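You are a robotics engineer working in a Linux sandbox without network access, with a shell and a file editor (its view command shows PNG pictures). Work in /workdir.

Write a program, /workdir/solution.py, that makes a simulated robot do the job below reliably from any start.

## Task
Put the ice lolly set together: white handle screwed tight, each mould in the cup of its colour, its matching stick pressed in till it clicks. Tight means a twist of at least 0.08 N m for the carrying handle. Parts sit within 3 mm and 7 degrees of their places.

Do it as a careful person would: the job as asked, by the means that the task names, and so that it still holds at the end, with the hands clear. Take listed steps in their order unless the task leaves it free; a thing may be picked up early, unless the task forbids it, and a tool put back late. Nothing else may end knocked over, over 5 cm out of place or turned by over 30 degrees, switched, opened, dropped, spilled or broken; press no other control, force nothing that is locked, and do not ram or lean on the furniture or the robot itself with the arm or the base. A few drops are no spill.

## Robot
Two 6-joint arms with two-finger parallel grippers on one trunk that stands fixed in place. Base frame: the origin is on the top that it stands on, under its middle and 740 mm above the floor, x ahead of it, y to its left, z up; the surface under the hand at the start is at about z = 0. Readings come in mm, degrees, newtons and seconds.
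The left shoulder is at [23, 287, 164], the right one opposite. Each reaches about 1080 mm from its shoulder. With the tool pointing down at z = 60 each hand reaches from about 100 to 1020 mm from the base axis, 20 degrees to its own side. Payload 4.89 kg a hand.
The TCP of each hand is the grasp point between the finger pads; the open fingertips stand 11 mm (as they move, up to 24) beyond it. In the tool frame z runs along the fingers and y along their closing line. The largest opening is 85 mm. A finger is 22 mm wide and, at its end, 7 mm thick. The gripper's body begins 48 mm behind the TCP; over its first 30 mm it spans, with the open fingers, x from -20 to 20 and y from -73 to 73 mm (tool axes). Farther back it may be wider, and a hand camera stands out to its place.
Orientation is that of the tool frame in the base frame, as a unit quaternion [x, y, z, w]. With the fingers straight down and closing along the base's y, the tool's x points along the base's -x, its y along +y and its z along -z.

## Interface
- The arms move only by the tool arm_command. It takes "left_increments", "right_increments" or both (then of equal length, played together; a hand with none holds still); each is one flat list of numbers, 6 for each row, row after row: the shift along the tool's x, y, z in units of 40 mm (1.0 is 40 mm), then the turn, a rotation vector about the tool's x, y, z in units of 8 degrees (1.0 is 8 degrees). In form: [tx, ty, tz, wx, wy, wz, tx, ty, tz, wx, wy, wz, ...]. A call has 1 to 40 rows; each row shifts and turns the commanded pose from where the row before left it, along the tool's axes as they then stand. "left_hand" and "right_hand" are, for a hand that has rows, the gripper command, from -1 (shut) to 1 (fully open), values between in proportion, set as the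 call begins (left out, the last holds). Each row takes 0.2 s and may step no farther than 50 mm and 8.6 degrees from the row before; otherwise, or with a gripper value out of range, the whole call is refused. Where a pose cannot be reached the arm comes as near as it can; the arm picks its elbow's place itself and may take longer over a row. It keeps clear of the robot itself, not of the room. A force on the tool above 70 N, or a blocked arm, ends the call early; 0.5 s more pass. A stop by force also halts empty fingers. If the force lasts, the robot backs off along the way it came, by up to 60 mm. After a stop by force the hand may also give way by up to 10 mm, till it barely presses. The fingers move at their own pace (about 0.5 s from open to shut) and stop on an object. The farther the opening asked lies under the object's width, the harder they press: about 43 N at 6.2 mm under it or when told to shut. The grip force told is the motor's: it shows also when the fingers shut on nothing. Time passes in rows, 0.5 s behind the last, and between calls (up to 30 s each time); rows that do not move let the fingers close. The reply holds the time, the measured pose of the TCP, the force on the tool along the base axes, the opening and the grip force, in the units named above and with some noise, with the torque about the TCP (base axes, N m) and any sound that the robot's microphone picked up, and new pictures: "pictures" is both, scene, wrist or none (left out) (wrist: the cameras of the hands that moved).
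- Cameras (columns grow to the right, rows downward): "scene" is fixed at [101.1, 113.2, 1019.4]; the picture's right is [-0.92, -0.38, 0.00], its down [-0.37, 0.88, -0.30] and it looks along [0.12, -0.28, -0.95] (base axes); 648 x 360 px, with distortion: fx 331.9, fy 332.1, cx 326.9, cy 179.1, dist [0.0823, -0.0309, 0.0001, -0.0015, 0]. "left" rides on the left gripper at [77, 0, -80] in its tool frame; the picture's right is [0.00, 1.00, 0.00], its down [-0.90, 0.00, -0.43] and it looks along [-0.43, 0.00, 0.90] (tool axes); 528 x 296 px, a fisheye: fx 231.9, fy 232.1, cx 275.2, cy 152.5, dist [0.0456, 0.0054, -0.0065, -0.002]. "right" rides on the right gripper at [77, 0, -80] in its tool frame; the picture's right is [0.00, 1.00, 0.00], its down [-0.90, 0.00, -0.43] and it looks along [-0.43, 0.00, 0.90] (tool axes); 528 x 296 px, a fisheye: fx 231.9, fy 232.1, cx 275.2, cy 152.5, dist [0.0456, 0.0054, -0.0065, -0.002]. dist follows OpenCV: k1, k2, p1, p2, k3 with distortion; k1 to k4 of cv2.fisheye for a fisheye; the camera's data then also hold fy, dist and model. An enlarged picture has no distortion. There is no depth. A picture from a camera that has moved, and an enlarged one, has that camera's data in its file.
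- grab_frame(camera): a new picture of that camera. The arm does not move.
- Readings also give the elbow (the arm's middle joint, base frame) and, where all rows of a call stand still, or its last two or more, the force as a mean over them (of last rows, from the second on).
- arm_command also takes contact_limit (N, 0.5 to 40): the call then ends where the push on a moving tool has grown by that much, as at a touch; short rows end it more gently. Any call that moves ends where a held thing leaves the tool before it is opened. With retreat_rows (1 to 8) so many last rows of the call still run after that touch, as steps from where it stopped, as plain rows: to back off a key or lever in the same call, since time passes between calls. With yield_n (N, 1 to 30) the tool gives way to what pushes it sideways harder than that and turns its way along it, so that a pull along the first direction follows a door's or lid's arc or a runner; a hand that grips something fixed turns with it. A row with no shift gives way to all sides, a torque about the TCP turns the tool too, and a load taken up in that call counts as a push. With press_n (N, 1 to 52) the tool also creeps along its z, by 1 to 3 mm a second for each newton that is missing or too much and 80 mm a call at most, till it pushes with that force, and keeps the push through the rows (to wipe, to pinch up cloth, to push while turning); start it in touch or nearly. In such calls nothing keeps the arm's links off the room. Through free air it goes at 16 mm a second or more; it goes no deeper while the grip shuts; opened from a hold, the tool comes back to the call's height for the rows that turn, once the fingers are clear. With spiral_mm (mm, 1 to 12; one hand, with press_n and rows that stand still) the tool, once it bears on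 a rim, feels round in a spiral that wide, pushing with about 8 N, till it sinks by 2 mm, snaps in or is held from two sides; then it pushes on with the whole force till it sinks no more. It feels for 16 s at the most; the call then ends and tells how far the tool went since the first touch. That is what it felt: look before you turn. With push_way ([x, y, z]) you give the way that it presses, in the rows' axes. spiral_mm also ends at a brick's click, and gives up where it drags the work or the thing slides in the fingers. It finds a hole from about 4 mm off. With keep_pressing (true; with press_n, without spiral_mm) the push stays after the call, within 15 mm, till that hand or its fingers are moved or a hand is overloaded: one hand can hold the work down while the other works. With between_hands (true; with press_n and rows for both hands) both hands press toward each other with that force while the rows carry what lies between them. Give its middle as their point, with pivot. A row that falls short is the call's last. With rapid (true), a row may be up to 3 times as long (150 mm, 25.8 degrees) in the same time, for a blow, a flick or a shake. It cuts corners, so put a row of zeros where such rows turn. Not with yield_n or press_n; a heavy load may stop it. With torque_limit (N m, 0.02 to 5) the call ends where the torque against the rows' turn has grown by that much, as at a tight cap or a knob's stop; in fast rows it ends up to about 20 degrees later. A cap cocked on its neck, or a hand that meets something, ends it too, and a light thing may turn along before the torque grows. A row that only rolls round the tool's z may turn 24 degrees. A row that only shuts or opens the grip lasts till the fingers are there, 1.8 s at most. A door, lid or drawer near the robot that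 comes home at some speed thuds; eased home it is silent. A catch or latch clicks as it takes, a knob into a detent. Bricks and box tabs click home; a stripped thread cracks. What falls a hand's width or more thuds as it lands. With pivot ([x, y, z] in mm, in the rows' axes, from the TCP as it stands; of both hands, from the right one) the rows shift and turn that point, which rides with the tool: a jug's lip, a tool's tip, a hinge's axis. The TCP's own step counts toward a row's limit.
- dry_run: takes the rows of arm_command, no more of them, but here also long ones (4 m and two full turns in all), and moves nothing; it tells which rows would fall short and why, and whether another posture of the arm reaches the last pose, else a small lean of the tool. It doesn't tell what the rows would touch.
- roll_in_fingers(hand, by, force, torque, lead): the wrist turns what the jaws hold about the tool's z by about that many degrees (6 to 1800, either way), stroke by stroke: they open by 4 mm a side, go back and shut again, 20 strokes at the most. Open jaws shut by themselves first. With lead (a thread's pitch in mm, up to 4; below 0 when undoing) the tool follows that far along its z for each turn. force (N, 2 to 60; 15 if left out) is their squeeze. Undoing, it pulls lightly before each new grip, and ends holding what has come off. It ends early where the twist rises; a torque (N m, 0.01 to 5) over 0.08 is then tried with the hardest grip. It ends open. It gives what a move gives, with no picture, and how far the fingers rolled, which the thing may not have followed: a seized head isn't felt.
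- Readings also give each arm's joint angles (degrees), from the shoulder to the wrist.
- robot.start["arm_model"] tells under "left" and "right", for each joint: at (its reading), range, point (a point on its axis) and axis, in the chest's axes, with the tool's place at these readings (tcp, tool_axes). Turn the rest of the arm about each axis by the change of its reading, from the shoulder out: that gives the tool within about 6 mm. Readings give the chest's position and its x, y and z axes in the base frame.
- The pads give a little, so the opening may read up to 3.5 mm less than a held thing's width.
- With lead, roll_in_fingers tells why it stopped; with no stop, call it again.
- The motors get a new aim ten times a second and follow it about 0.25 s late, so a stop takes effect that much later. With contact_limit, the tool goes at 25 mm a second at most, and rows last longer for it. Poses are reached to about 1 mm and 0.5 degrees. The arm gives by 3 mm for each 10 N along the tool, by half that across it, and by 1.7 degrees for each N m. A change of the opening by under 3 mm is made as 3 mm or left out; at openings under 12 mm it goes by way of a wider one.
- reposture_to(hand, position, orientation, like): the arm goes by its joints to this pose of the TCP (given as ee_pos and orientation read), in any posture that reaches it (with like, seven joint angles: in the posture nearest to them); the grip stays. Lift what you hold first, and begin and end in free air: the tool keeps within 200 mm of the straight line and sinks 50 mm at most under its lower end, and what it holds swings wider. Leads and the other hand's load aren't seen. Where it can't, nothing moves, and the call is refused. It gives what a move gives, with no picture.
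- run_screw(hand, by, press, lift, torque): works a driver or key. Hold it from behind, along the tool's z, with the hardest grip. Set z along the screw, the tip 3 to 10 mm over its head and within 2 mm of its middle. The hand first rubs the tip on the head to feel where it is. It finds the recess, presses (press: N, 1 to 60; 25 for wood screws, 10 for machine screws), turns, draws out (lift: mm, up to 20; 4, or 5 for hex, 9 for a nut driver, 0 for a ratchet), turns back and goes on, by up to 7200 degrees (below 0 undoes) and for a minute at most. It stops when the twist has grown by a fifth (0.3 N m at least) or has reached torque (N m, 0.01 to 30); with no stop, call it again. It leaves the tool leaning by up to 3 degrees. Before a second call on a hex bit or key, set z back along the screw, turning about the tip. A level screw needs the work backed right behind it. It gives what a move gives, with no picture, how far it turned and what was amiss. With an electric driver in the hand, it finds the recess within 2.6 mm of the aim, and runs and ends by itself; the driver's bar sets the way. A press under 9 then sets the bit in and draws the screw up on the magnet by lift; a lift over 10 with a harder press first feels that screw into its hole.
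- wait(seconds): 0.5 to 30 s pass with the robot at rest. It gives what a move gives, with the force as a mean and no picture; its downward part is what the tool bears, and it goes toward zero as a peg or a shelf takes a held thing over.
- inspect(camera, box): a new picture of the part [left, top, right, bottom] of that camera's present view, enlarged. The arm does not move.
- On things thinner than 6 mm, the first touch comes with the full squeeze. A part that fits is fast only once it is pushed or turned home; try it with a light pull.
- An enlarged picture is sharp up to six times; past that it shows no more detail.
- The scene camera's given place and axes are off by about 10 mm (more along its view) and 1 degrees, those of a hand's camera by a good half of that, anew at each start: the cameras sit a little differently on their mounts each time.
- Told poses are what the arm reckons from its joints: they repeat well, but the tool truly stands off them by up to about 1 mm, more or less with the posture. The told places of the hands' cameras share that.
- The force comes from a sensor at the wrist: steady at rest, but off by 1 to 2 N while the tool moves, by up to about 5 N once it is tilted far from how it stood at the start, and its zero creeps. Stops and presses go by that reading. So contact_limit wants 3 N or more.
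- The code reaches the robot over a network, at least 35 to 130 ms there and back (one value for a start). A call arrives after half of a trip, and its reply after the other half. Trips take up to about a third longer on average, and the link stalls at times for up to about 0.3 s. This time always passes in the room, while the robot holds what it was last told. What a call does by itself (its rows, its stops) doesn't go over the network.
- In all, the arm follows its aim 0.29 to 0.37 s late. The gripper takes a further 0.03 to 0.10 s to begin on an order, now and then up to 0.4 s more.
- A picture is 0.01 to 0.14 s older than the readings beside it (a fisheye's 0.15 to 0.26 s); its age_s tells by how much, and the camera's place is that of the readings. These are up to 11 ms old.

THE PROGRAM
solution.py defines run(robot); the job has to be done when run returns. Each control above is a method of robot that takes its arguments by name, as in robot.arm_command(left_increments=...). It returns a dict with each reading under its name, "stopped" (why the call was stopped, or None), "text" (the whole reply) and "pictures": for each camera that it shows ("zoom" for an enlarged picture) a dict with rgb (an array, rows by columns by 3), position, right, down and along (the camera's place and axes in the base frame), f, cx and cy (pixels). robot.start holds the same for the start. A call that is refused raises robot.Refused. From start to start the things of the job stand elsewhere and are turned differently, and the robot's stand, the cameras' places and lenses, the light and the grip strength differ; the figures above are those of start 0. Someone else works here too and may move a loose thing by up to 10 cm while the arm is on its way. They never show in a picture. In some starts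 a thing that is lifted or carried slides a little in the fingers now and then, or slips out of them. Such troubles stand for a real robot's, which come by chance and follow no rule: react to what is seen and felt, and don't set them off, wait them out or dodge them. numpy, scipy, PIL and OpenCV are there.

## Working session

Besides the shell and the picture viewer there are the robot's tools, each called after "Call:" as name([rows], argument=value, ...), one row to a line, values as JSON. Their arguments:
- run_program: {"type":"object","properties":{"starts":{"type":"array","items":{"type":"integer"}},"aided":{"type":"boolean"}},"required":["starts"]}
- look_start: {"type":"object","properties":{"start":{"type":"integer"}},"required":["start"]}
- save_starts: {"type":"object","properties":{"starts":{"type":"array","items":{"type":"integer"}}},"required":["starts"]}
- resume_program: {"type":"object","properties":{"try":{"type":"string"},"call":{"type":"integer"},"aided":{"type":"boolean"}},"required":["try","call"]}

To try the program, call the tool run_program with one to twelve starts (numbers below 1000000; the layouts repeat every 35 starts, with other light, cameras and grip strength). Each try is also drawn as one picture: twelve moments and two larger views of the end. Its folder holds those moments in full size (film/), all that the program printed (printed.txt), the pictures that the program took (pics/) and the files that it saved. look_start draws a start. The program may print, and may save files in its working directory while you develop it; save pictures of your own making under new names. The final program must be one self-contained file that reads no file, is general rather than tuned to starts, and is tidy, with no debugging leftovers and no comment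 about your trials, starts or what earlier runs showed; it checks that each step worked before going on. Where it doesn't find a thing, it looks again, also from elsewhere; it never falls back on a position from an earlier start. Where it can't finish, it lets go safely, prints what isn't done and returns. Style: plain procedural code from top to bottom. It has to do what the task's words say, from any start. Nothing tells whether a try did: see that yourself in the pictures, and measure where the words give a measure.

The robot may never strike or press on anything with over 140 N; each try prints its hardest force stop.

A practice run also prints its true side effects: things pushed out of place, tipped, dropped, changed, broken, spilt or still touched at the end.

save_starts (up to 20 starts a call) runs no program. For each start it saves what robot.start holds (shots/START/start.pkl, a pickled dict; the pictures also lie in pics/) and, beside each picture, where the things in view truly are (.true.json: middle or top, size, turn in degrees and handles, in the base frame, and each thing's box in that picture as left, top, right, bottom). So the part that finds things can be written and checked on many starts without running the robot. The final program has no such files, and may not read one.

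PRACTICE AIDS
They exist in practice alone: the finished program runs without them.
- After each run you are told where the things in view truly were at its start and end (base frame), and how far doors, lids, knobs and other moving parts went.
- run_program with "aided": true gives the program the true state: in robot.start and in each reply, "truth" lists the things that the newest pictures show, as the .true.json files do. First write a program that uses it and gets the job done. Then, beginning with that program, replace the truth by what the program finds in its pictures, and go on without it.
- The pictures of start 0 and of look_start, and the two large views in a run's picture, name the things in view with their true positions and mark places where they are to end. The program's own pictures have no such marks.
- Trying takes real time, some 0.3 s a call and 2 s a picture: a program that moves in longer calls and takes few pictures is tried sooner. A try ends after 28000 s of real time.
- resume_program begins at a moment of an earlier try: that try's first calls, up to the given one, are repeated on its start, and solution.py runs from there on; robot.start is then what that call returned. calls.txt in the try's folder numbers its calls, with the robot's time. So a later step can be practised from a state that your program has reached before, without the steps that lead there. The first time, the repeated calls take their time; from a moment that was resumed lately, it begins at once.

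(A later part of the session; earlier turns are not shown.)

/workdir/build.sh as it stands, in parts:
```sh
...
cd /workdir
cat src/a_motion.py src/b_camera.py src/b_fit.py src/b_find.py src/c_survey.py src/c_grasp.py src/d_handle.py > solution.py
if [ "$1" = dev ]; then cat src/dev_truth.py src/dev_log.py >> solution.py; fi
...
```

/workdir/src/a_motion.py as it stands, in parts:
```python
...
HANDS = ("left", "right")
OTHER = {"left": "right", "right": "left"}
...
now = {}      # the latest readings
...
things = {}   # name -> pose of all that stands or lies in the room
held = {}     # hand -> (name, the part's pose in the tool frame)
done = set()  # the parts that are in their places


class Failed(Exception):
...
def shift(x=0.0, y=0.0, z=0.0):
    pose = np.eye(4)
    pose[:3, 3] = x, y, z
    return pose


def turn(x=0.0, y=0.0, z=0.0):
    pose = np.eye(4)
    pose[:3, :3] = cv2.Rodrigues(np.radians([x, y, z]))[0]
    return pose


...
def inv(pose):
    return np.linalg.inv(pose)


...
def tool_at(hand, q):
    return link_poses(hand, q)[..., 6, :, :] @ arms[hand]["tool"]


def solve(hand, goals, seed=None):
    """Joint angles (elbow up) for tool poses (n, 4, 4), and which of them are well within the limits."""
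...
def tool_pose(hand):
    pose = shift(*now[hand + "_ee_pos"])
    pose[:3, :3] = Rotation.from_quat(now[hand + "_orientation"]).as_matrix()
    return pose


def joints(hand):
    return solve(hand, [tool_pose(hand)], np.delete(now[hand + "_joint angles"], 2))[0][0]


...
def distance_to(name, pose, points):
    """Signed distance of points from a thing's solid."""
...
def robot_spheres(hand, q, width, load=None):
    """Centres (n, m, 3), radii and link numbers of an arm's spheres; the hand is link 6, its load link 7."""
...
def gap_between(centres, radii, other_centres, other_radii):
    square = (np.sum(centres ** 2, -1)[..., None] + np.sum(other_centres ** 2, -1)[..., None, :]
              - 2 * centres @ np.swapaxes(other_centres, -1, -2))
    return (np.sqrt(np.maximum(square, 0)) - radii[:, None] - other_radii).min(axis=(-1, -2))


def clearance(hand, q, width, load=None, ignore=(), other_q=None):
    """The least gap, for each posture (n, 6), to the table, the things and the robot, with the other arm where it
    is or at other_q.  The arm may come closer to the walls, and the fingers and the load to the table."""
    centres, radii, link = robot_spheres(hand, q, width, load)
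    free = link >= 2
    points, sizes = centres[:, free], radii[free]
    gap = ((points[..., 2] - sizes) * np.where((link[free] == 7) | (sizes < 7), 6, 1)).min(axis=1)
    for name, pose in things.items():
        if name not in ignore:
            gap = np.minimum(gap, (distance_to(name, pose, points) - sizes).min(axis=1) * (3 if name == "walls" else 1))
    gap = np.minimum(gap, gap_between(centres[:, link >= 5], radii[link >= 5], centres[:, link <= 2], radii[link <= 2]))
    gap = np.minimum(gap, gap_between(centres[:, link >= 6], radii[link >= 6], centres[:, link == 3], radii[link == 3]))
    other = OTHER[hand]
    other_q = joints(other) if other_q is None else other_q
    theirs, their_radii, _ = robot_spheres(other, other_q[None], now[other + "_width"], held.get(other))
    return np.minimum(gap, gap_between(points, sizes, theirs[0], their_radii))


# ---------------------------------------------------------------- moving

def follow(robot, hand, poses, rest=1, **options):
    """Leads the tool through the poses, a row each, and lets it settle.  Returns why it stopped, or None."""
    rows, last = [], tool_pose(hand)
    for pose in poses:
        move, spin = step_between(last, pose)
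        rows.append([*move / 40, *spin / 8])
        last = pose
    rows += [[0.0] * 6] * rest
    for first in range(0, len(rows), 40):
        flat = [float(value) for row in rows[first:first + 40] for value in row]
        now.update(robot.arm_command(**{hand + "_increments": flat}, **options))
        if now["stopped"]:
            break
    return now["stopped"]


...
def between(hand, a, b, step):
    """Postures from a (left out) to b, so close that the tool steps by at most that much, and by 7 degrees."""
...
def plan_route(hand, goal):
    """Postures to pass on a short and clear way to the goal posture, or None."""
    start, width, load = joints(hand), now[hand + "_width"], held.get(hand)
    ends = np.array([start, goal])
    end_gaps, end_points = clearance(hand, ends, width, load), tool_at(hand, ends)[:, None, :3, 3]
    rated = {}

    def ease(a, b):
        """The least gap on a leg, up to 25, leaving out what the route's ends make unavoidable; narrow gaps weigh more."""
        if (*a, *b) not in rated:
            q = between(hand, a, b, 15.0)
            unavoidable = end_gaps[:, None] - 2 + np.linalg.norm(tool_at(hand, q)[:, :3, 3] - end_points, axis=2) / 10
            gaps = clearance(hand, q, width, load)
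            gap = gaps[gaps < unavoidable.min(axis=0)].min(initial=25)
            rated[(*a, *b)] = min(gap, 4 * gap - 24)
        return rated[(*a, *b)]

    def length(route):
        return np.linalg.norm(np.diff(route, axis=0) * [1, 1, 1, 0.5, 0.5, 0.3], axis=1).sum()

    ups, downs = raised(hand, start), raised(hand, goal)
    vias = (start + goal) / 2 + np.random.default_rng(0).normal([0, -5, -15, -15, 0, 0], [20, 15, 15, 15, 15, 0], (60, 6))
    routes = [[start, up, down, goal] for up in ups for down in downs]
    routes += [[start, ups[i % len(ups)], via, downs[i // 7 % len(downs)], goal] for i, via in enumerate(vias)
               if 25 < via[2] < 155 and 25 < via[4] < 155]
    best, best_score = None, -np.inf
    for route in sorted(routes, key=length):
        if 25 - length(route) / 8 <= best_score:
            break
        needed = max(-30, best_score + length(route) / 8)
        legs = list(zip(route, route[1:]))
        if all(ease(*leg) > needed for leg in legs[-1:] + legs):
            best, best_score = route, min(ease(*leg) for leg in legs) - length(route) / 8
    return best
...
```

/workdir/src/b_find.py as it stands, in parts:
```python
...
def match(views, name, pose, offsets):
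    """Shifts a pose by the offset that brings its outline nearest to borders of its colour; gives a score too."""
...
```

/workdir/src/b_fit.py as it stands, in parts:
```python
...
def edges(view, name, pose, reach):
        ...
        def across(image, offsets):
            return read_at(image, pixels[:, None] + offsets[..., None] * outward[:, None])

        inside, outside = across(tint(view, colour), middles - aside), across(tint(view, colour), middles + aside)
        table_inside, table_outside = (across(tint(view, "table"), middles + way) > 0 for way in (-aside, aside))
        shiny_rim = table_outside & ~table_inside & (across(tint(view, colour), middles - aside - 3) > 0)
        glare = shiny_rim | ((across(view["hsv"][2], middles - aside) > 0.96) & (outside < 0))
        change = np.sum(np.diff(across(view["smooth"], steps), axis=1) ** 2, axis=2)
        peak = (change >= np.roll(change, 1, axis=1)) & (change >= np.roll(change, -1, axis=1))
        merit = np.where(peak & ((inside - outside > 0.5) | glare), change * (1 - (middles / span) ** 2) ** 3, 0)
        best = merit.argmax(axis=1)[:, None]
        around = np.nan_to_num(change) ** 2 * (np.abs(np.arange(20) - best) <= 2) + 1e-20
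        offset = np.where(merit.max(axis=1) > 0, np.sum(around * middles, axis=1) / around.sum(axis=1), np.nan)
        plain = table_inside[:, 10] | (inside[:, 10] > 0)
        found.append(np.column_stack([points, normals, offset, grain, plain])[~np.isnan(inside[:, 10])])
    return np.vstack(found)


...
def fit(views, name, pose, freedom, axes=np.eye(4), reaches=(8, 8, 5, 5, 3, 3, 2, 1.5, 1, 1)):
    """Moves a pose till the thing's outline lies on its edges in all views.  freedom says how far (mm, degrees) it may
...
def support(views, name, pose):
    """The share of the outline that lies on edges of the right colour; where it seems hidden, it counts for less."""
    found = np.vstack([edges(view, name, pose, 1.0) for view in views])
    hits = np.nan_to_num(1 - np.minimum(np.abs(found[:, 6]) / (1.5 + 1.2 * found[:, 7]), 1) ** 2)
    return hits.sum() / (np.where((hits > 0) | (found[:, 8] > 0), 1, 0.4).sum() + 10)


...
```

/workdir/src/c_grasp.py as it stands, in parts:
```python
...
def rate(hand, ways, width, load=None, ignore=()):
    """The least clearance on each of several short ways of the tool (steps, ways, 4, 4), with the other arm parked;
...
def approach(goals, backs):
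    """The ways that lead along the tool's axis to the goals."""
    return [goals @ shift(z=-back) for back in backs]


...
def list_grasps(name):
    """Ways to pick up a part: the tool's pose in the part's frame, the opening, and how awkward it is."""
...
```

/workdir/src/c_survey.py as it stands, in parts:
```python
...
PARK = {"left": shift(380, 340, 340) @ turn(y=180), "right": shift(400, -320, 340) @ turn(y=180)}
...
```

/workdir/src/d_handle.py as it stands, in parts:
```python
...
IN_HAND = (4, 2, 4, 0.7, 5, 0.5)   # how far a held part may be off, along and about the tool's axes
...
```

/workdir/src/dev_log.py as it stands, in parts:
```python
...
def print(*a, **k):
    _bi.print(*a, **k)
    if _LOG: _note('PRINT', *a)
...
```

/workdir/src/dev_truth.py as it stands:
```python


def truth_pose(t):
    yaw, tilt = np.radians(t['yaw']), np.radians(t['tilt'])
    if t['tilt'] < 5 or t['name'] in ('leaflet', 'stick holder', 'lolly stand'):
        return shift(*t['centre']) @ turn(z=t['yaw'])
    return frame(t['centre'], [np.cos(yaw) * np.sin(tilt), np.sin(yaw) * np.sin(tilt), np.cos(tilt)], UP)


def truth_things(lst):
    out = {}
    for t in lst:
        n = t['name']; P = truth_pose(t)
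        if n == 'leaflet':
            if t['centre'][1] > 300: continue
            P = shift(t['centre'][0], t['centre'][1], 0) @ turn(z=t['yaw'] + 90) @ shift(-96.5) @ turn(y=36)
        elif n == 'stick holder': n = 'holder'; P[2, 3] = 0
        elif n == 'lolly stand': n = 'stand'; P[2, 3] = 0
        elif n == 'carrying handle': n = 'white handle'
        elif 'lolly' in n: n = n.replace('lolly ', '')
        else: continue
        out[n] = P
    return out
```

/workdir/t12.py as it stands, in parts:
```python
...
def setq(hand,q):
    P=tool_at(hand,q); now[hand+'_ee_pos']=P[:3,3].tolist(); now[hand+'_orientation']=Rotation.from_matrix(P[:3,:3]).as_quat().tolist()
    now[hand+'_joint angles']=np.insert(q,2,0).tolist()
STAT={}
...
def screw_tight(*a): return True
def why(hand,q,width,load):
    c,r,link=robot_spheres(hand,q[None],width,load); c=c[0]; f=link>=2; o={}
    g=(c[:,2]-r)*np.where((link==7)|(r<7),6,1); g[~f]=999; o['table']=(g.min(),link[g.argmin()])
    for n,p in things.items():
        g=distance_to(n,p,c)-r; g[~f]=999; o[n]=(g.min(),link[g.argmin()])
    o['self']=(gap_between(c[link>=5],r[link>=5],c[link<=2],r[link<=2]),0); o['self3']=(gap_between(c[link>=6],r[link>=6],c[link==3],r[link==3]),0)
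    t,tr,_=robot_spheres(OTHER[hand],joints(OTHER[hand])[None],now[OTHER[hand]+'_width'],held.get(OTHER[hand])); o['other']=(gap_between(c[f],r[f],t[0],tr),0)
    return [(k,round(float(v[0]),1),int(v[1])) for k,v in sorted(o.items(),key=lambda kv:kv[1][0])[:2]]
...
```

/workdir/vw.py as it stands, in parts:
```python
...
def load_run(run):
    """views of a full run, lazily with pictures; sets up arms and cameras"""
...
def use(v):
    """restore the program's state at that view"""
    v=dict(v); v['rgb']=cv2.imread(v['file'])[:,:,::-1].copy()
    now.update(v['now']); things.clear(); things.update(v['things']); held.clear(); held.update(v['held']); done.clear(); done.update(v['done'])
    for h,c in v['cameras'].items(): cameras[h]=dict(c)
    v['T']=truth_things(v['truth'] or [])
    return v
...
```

View /workdir/v/a.png

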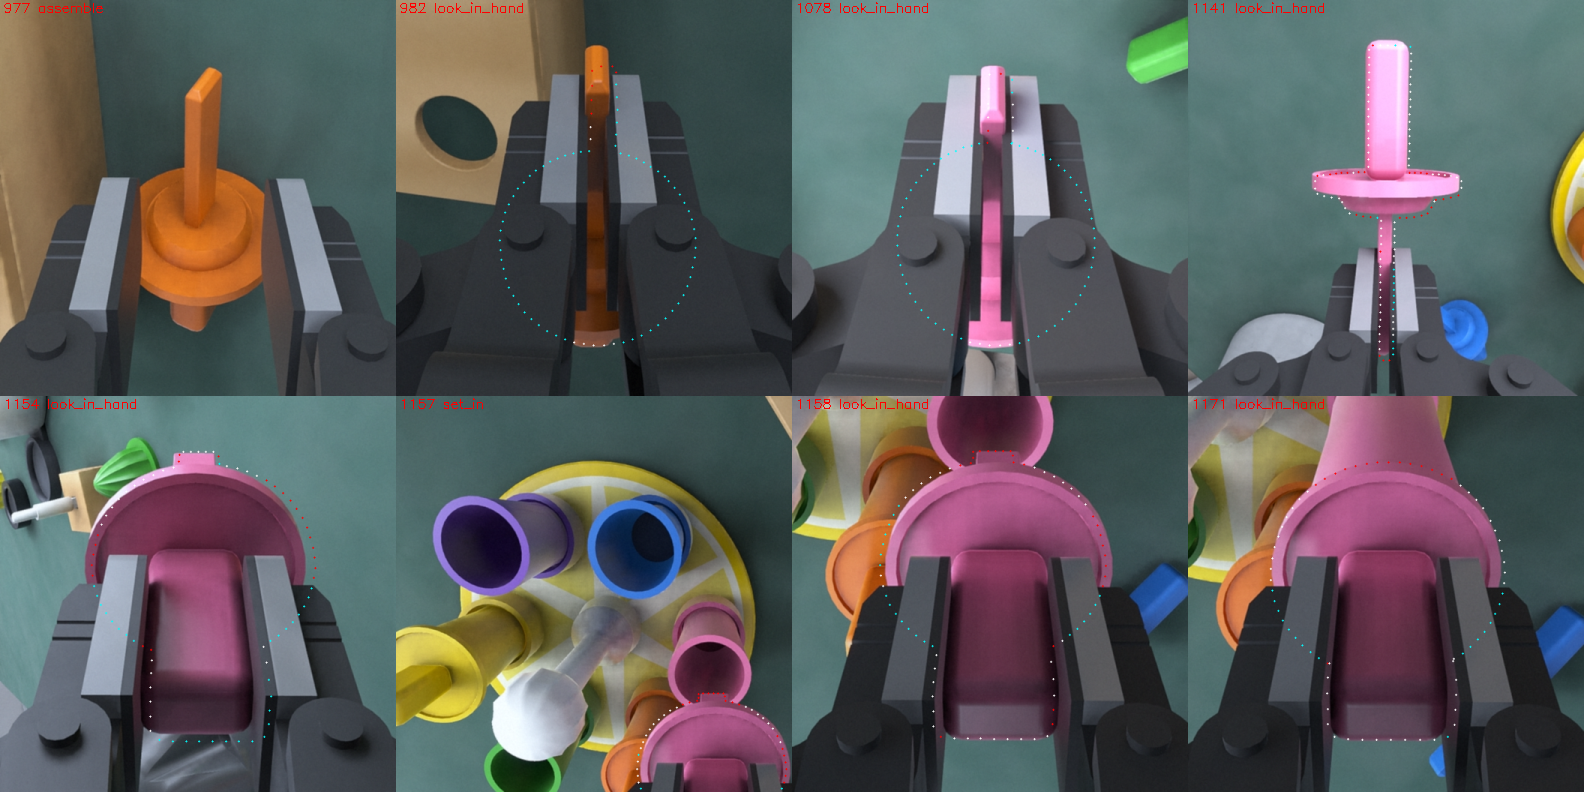

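```bash
cd /workdir && cat > t15.py <<'EOF'
exec(open('vw.py').read())
src=open('t12.py').read(); exec(src[src.index('def why('):src.index('_plan=')])
vs=load_run(sys.argv[1]); v=use([v for v in vs if v['n']<=int(sys.argv[2])][-1]); name=sys.argv[3]
print(np.round(things[name],2),things['walls'][1,3])
def setq(hand,q):
    P=tool_at(hand,q); now[hand+'_ee_pos']=P[:3,3].tolist(); now[hand+'_orientation']=Rotation.from_matrix(P[:3,:3]).as_quat().tolist()
    now[hand+'_joint angles']=np.insert(q,2,0).tolist()
for h in HANDS: setq(h,solve(h,[PARK[h]])[0][0])
pose=things.pop(name); things[name]=pose; L=list_grasps(name); del things[name]
for hand in HANDS:
    res=[]
    for g,op,cost in L:
        ways=approach((pose@g)[None],(100,40,20,0)); gaps=[rate(hand,[w],op)[0] for w in ways]
        k=int(np.argmin(gaps)); res.append((gaps[k],k,g,op,cost,gaps))
    for gap,k,g,op,cost,gaps in sorted(res,key=lambda r:-r[0])[:6]:
        G=pose@g; q=solve(hand,approach(G[None],(100,40,20,0))[k])[0][0]
        print(hand,np.round(gaps),'cost %.0f'%cost,np.round(G[:3,2],2),np.round(q),why(hand,q,op,None))
EOF
python3 t15.py 014_start106 862 "green stick"
```

```text
[[ 2.8000e-01 -6.3000e-01 -7.2000e-01  1.4526e+02]
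 [-1.9000e-01 -7.7000e-01  6.0000e-01 -2.4580e+02]
 [-9.4000e-01 -3.0000e-02 -3.3000e-01  2.0670e+01]
 [ 0.0000e+00  0.0000e+00  0.0000e+00  1.0000e+00]] -547.0
left [16. -0. -0. -3.] cost 16 [-0.24 -0.02 -0.97] [ 65.  37.  87. 119.  77.  20.] [('holder', -3.2, 6), ('other', -1.4, 0)]
left [16. -0. -0. -3.] cost 16 [-0.24 -0.02 -0.97] [  65.   37.   87.  119.   77. -160.] [('holder', -3.2, 6), ('other', 0.8, 0)]
left [21.  7. -1. -6.] cost 14 [-0.19  0.15 -0.97] [  67.   42.   75.  104.   84. -153.] [('other', -5.5, 0), ('holder', 0.2, 6)]
left [26.  5.  4. -6.] cost 17 [-0.24 -0.02 -0.97] [ 65.  38.  85. 117.  77.  20.] [('holder', -6.0, 6), ('other', -0.5, 0)]
left [26.  5.  4. -6.] cost 17 [-0.24 -0.02 -0.97] [  65.   38.   85.  117.   77. -160.] [('holder', -6.0, 6), ('other', 7.5, 0)]
left [15. -2. -1. -7.] cost 19 [-0.15 -0.19 -0.97] [  65.   34.   95.  135.   77. -159.] [('holder', -6.9, 6), ('other', 4.8, 0)]
right [43. 13.  8. -3.] cost 16 [-0.24 -0.02 -0.97] [  11.  -33.  157.  110.   89. -125.] [('holder', -3.2, 6), ('walls', 28.4, 2)]
right [43. 13.  8. -3.] cost 16 [-0.24 -0.02 -0.97] [ 11. -33. 157. 110.  89.  55.] [('holder', -3.2, 6), ('walls', 28.2, 2)]
right [39. 15.  6. -4.] cost 26 [ 0.06 -0.67 -0.74] [ 53.   0. 143. 110. 117. 103.] [('holder', -3.6, 6), ('purple stick', 7.7, 6)]
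right [39. 15.  6. -4.] cost 26 [ 0.06 -0.67 -0.74] [ 53.   0. 143. 110. 117. -77.] [('holder', -3.6, 6), ('purple stick', 7.7, 6)]
right [39. 12.  2. -6.] cost 25 [ 0.06 -0.67 -0.74] [ 51.  -1. 144. 110. 118. 102.] [('holder', -5.9, 6), ('purple stick', 4.0, 6)]
right [39. 12.  2. -6.] cost 25 [ 0.06 -0.67 -0.74] [ 51.  -1. 144. 110. 118. -78.] [('holder', -5.9, 6), ('purple stick', 4.0, 6)]
```

```bash
cd /workdir && python3 - <<'EOF'
import re
s=open('src/a_motion.py').read()
old=s[s.index("def clearance("):s.index("# ---------------------------------------------------------------- moving")]
new='''def gaps_to_all(hand, q, width, load=None, ignore=(), other_q=None):
    """The gaps, for each posture (n, 6), to the table (the first column is that of the fingers and the load), to each
    thing and to the robot, with the other arm where it is or at other_q.  Gaps to the walls count threefold."""
    centres, radii, link = robot_spheres(hand, q, width, load)
    points, sizes = centres[:, link >= 2], radii[link >= 2]
    heights, tips = centres[..., 2] - radii, (link == 7) | (radii < 7)
    gaps = [heights[:, tips].min(axis=1), heights[:, ~tips & (link >= 2)].min(axis=1)]
    gaps += [(distance_to(name, pose, points) - sizes).min(axis=1) * (3 if name == "walls" else 1)
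             for name, pose in things.items() if name not in ignore]
    gaps += [gap_between(centres[:, outer], radii[outer], centres[:, inner], radii[inner])
             for outer, inner in ((link >= 5, link <= 2), (link >= 6, link == 3))]
    other = OTHER[hand]
    other_q = joints(other) if other_q is None else other_q
    theirs, their_radii, _ = robot_spheres(other, other_q[None], now[other + "_width"], held.get(other))
    return np.column_stack(gaps + [gap_between(points, sizes, theirs[0], their_radii)])


def clearance(hand, q, width, load=None, ignore=(), other_q=None):
    """The least gap for each posture; the fingers and the load may come close to the table."""
    gaps = gaps_to_all(hand, q, width, load, ignore, other_q)
    return np.minimum(6 * gaps[:, 0], gaps[:, 1:].min(axis=1))


'''
s=s.replace(old,new)
old=s[s.index("    ends = np.array([start, goal])\n"):s.index("    def length(route):")]
new='''    rated = {}

    def room(q):
        """The gaps, with a wish to pass over things that may have been moved unseen."""
        gaps = gaps_to_all(hand, q, width, load)
        gaps[:, 0] = np.minimum(gaps[:, 0], np.maximum(gaps[:, 0] - 70, 10))
        return gaps

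    ends = [(room(q[None]), tool_at(hand, q)[:3, 3]) for q in (start, goal)]

    def ease(a, b):
        """The least gap on a leg, up to 25, but for what the route's ends make unavoidable; narrow gaps weigh more."""
        if (*a, *b) not in rated:
            q = between(hand, a, b, 15.0)
            gaps, way = room(q), tool_at(hand, q)[:, :3, 3]
            unavoidable = np.min([gap - 2 + np.linalg.norm(way - end, axis=1)[:, None] / 10 for gap, end in ends], axis=0)
            gap = gaps[gaps < unavoidable].min(initial=25)
            rated[(*a, *b)] = min(gap, 4 * gap - 24)
        return rated[(*a, *b)]

'''
s=s.replace(old,new)
s=s.replace('''        now.update(robot.arm_command(**{hand + "_increments": flat}, **options))
        if now["stopped"]:''','''        now.update(robot.arm_command(**{hand + "_increments": flat}, **options))
        if "heard: snap" in now["text"] and hand in held:
            clicked.add(held[hand][0])
        if now["stopped"]:''')
s=s.replace('''done = set()  # the parts that are in their places
''','''done = set()  # the parts that are in their places
clicked = set()   # the parts that were heard to click
''')
open('src/a_motion.py','w').write(s)

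s=open('src/b_fit.py').read()
s=s.replace('''        merit = np.where(peak & ((inside - outside > 0.5) | glare), change * (1 - (middles / span) ** 2) ** 3, 0)
''','''        contrast = np.abs(across(view["smooth"], middles - aside) - across(view["smooth"], middles + aside)).max(axis=2)
        own_colour_behind = (inside > 0) & (outside > 0) & (contrast > 0.07) & (grain < 0.6) & (reach <= 2)
        trust = np.where((inside - outside > 0.5) | glare, 1, 1e-3 * own_colour_behind)
        merit = np.where(peak, trust * change * (1 - (middles / span) ** 2) ** 3, 0)
''')
open('src/b_fit.py','w').write(s)
EOF
cat > t16.py <<'EOF'
# in-hand fits offline: print error of H0 and H1 candidates
exec(open('vw.py').read())
def cands(views,hand,prior):
    name=held[hand][0]; tool=tool_pose(hand)
    out=[fit(views,name,tool@prior,(2,1.5,3,0.5,1.5,0.5),tool,reaches=(4,3,2,2,1.5,1,1)), fit(views,name,tool@prior,IN_HAND,tool)]
    offsets = np.mgrid[-15:16:3, 0:1, -12:31:3].reshape(3, -1).T @ tool[:3, :3].T
    swung = [tool @ shift(z=10) @ turn(y=swing) @ shift(z=-10) @ prior for swing in range(-42, 43, 7)]
    rough = sorted((match(views, name, start, offsets) for start in swung), key=lambda option: -option[0])[:3]
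    return out+[fit(views, name, start, IN_HAND, tool) for _, start in rough]
vs=load_run(sys.argv[1]); last={}
for v0 in vs:
    if v0['dist'] is not None or not v0['held']: continue
    v=use(v0)
    hand=v['hand'] if v['hand'] in held else OTHER[v['hand']]
    name=held[hand][0]; key=(hand,name)
    if name not in v['T']: continue
    if key not in last or v['n']-last[key][1]>20: last[key]=(held[hand][1],v['n'])
    C=cands([v],hand,last[key][0]); last[key]=(inv(tool_pose(hand))@C[0],v['n'])
    T=v['T'][name]; R=tool_pose(hand)[:3,:3]
    print(v['n'],v['hand'][0],hand[0],name,v['who'][1][:8],' | '.join(f"{support([v],name,P):.2f} {np.round((P[:3,3]-T[:3,3])@R).astype(int).tolist()} {np.degrees(np.arccos(P[2,2])-np.arccos(T[2,2])):.0f}" for P in C[:2]+[max(C[2:],key=lambda P:support([v],name,P))]))
EOF
sed -i 's/v\[.who.\]\[1\]\[:8\]/v["who"][2][:8]/' t16.py; python3 t16.py 014_start106
```

```text
38 l l white handle look_in_ 0.82 [1, 0, 0] 0 | 0.82 [1, 0, 0] 0 | 0.79 [0, 0, 3] 2
42 l l white handle look_in_ 0.77 [1, -1, 0] 1 | 0.77 [1, -1, 0] 1 | 0.77 [1, -1, 1] 2
44 r l white handle assemble 0.79 [-1, -1, -2] 0 | 0.79 [-2, 0, -2] 0 | 0.79 [-2, 0, -2] 0
51 r r white handle look_in_ 0.81 [1, -2, 1] 0 | 0.80 [1, -2, 1] 0 | 0.45 [-2, -2, 21] 0
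54 r r white handle set_in 0.73 [0, 0, 0] 0 | 0.73 [0, 0, 0] 0 | 0.59 [-1, 0, 12] 7
55 r r white handle look_in_ 0.78 [0, 0, 0] 0 | 0.78 [0, 0, 0] 0 | 0.78 [0, 0, 0] 0
710 l l yellow mould look_in_ 0.82 [2, 0, 0] 0 | 0.79 [2, 0, 2] 2 | 0.79 [1, 0, 3] 2
713 l l yellow mould set_in 0.83 [1, -1, 0] 2 | 0.83 [2, -1, -1] 1 | 0.68 [13, -2, -7] 14
714 l l yellow mould look_in_ 0.87 [1, -1, 0] 2 | 0.84 [2, -1, -1] 1 | 0.70 [15, -1, -9] 12
716 l l yellow mould set_in 0.83 [0, -1, 1] 0 | 0.80 [1, -1, 1] 1 | 0.72 [-3, -1, 15] 2
717 l l yellow mould look_in_ 0.86 [0, 0, 1] -0 | 0.84 [1, 0, 0] 0 | 0.87 [0, 0, 1] -1
719 l l yellow mould set_in 0.85 [0, -1, 1] 1 | 0.84 [0, -1, 0] 1 | 0.73 [6, -2, -2] 22
720 l l yellow mould look_in_ 0.86 [0, -1, 1] 1 | 0.85 [0, -1, 0] 1 | 0.73 [9, -2, -5] 15
737 l l green mould look_in_ 0.79 [0, -1, 2] 0 | 0.79 [0, -1, 2] 0 | 0.80 [-3, -1, 5] 4
740 l l green mould set_in 0.73 [1, -1, 2] 1 | 0.74 [1, -1, 2] 1 | 0.74 [4, 0, 1] 5
741 l l green mould look_in_ 0.78 [1, -1, 1] 1 | 0.78 [2, -1, 1] 1 | 0.78 [4, -1, -1] 4
743 l l green mould set_in 0.76 [1, -1, 0] 0 | 0.76 [1, -1, 2] 2 | 0.75 [0, -1, -1] 3
744 l l green mould look_in_ 0.77 [1, -1, 0] 0 | 0.80 [1, -1, 0] 0 | 0.80 [1, -1, 0] 0
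760 l l orange mould look_in_ 0.80 [1, 0, 3] 1 | 0.81 [1, 0, 3] 2 | 0.81 [2, 0, 1] 3
763 l l orange mould set_in 0.81 [1, 0, 3] 0 | 0.80 [1, 0, 3] 1 | 0.82 [0, 0, 3] 1
764 l l orange mould look_in_ 0.79 [1, 0, 2] 0 | 0.81 [1, 0, 2] 1 | 0.85 [0, 0, 1] 3
780 l l pink mould look_in_ 0.82 [1, -1, 1] 0 | 0.82 [1, -1, 1] 0 | 0.75 [5, 0, -4] 4
783 l l pink mould set_in 0.83 [0, 0, 4] 1 | 0.82 [0, 0, 4] 1 | 0.76 [-6, 0, 10] 4
784 l l pink mould look_in_ 0.84 [0, 0, 4] 1 | 0.82 [0, 0, 4] 1 | 0.81 [0, 0, 4] 1
800 l l blue mould look_in_ 0.81 [0, -1, 3] 1 | 0.81 [1, -1, 3] 1 | 0.79 [-3, -1, 7] 2
803 l l blue mould set_in 0.80 [0, -1, 1] 2 | 0.81 [-1, -1, 2] 3 | 0.76 [-4, -1, 5] 6
804 l l blue mould look_in_ 0.80 [0, -1, 1] 3 | 0.80 [-1, -1, 2] 3 | 0.75 [3, 0, 1] 17
820 l l purple mould look_in_ 0.86 [2, 0, 0] 0 | 0.86 [2, 0, 0] 0 | 0.84 [-1, 0, 3] 3
823 l l purple mould set_in 0.80 [0, -1, 0] 0 | 0.82 [0, -1, 1] 1 | 0.71 [-1, -1, 6] 22
824 l l purple mould look_in_ 0.78 [0, -1, 1] 1 | 0.79 [0, -1, 1] 1 | 0.78 [-2, -1, 2] 2
840 r r yellow stick look_in_ 0.89 [1, -1, 0] 1 | 0.89 [1, -1, 0] 1 | 0.65 [-9, -1, 21] -3
844 r r yellow stick look_in_ 0.87 [2, -1, 2] 1 | 0.87 [2, -1, 2] 1 | 0.82 [0, -1, 7] -1
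846 l r yellow stick assemble 0.86 [1, -1, 0] 0 | 0.86 [1, -1, 0] -0 | 0.86 [0, -1, 0] 0
853 l l yellow stick look_in_ 0.76 [1, -1, 0] 0 | 0.77 [1, -1, 0] 0 | 0.70 [-7, 0, 15] 1
856 l l yellow stick set_in 0.78 [2, -1, 0] 0 | 0.78 [2, -1, -1] 0 | 0.43 [37, -2, 26] 34
857 l l yellow stick look_in_ 0.78 [2, -1, 0] 0 | 0.78 [2, -1, 0] 0 | 0.76 [3, -1, -1] 1
982 r r orange stick look_in_ 0.32 [0, 0, 0] 4 | 0.42 [1, 0, 1] 1 | 0.55 [-19, 0, -20] -24
986 r r orange stick look_in_ 0.25 [-1, -1, 0] 4 | 0.31 [1, -1, 1] 1 | 0.43 [-6, -1, -28] -31
988 l r orange stick assemble 0.61 [2, 0, 0] 2 | 0.62 [2, 0, 0] -0 | 0.64 [2, -1, 2] -2
1011 r r orange stick look_in_ 0.48 [11, -1, -34] -59 | 0.49 [11, -1, -34] -59 | 0.46 [3, -1, -29] -57
1046 r r orange stick look_in_ 0.89 [1, -2, 0] 1 | 0.89 [1, -2, 0] 0 | 0.69 [-11, -1, 26] -6
1050 r r orange stick look_in_ 0.86 [2, -1, 2] 0 | 0.85 [2, -1, 2] 0 | 0.75 [-9, -1, 26] -6
1052 l r orange stick assemble 0.87 [1, -1, 0] -0 | 0.87 [1, -1, 0] -1 | 0.87 [0, -1, 0] -1
1059 l l orange stick look_in_ 0.77 [1, -1, 0] 0 | 0.77 [1, -1, 1] 0 | 0.69 [-6, -1, 15] 0
1062 l l orange stick set_in 0.74 [1, 0, 0] 0 | 0.70 [2, 0, 0] 2 | 0.64 [-2, 0, -1] 19
1063 l l orange stick look_in_ 0.76 [1, 0, 0] 0 | 0.73 [1, 0, 1] 2 | 0.67 [14, 0, 0] 40
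1078 l l pink stick look_in_ 0.33 [0, -1, 1] 1 | 0.37 [0, -1, 1] -1 | 0.65 [-16, -1, -19] -40
1082 l l pink stick look_in_ 0.25 [0, -1, 2] 0 | 0.25 [0, -1, 1] -1 | 0.46 [-15, -1, -20] -41
1084 r l pink stick assemble 0.73 [1, 0, 0] -0 | 0.72 [1, 0, 0] -1 | 0.73 [2, 0, 1] -1
1107 l l pink stick look_in_ 0.52 [3, -1, -28] -64 | 0.52 [4, -1, -28] -64 | 0.54 [8, -1, -30] -76
1141 l l pink stick look_in_ 0.91 [2, -1, 0] -0 | 0.91 [2, -1, 0] -0 | 0.75 [-8, -1, 15] 17
1145 l l pink stick look_in_ 0.88 [1, -1, 0] 1 | 0.88 [1, -1, 0] 1 | 0.87 [0, -1, 1] 0
1147 r l pink stick assemble 0.84 [0, -1, -2] -0 | 0.85 [0, -1, -2] -0 | 0.85 [-1, -1, -2] -0
1154 r r pink stick look_in_ 0.76 [2, -2, 1] -0 | 0.76 [1, -2, 1] -0 | 0.69 [-1, -2, 5] -0
1157 r r pink stick set_in 0.70 [1, -2, 0] 0 | 0.73 [1, -2, 0] 0 | 0.47 [14, -1, -1] 42
1158 r r pink stick look_in_ 0.74 [1, -2, 0] 0 | 0.73 [1, -2, 0] 0 | 0.72 [2, -2, -1] 0
1160 r r pink stick set_in 0.72 [1, -1, 0] -2 | 0.60 [2, -1, 1] 6 | 0.64 [2, -1, 3] 7
1161 r r pink stick look_in_ 0.76 [1, -1, 1] -2 | 0.70 [1, -1, 3] 1 | 0.68 [1, -1, 1] -0
1167 r r pink stick look_in_ 0.59 [1, -2, 1] -1 | 0.60 [1, -2, 1] -2 | 0.47 [8, -1, 16] 32
1170 r r pink stick set_in 0.48 [1, -2, 1] -1 | 0.48 [2, -2, 1] -0 | 0.42 [1, -2, 27] 21
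1171 r r pink stick look_in_ 0.59 [1, -2, 1] -1 | 0.59 [1, -2, 0] -1 | 0.49 [26, -2, -11] 28
1305 r r blue stick look_in_ 0.87 [0, -1, 1] 1 | 0.87 [0, -1, 1] 0 | 0.66 [-7, 0, 19] -3
1309 r r blue stick look_in_ 0.87 [2, 0, 1] 1 | 0.87 [2, 0, 1] 0 | 0.77 [-8, 0, 24] -5
1311 l r blue stick assemble 0.86 [1, -1, -1] -0 | 0.87 [1, -1, -1] -0 | 0.87 [1, -1, -1] -0
1318 l l blue stick look_in_ 0.76 [1, -1, 0] -0 | 0.76 [1, -1, 0] -0 | 0.71 [-6, -1, 13] -0
1321 l l blue stick set_in 0.71 [0, -1, 0] 0 | 0.71 [1, -1, -1] 0 | 0.55 [24, 0, -19] 48
1322 l l blue stick look_in_ 0.74 [1, -1, 0] 0 | 0.76 [1, -1, 0] 0 | 0.76 [1, -1, 0] 0
1338 l l purple stick look_in_ 0.78 [1, -1, 1] 1 | 0.78 [1, -1, 1] 1 | 0.66 [-7, -1, 18] 1
1341 l l purple stick set_in 0.73 [1, -1, 0] 0 | 0.73 [1, -1, 0] 0 | 0.58 [3, -1, 3] 15
1342 l l purple stick look_in_ 0.77 [1, -1, 0] 0 | 0.77 [1, -1, 0] 0 | 0.61 [6, -1, 4] 22
```

```bash
cd /workdir; ls; wc -l src/*.py; cat build.sh
```

```text
base.py
build.sh
data.py
dv.py
edges.json
lg.py
lib0.py
mont.py
pics
plot_layouts.py
runs
shots
solution.py
src
start0
t1.py
t10.py
t11.py
t12.out
t12.py
t13.py
t14.py
t15.py
t16.py
t2.py
t3.py
t4.py
t5.py
t6.py
t7.py
t8.py
t9.py
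v
vw.py
  397 src/a_motion.py
   80 src/b_camera.py
  131 src/b_find.py
  148 src/b_fit.py
  138 src/c_grasp.py
   79 src/c_survey.py
  336 src/d_handle.py
   73 src/dev_log.py
   23 src/dev_truth.py
   61 src/exp1.py
   22 src/exp2.py
   25 src/exp3.py
   22 src/exp4.py
 1535 total
#!/bin/bash
# build.sh [dev]
cd /workdir
cat src/a_motion.py src/b_camera.py src/b_fit.py src/b_find.py src/c_survey.py src/c_grasp.py src/d_handle.py > solution.py
if [ "$1" = dev ]; then cat src/dev_truth.py src/dev_log.py >> solution.py; fi
python3 -m pyflakes solution.py 2>/dev/null; python3 -c "import ast;ast.parse(open('solution.py').read())"; wc -l solution.py
```

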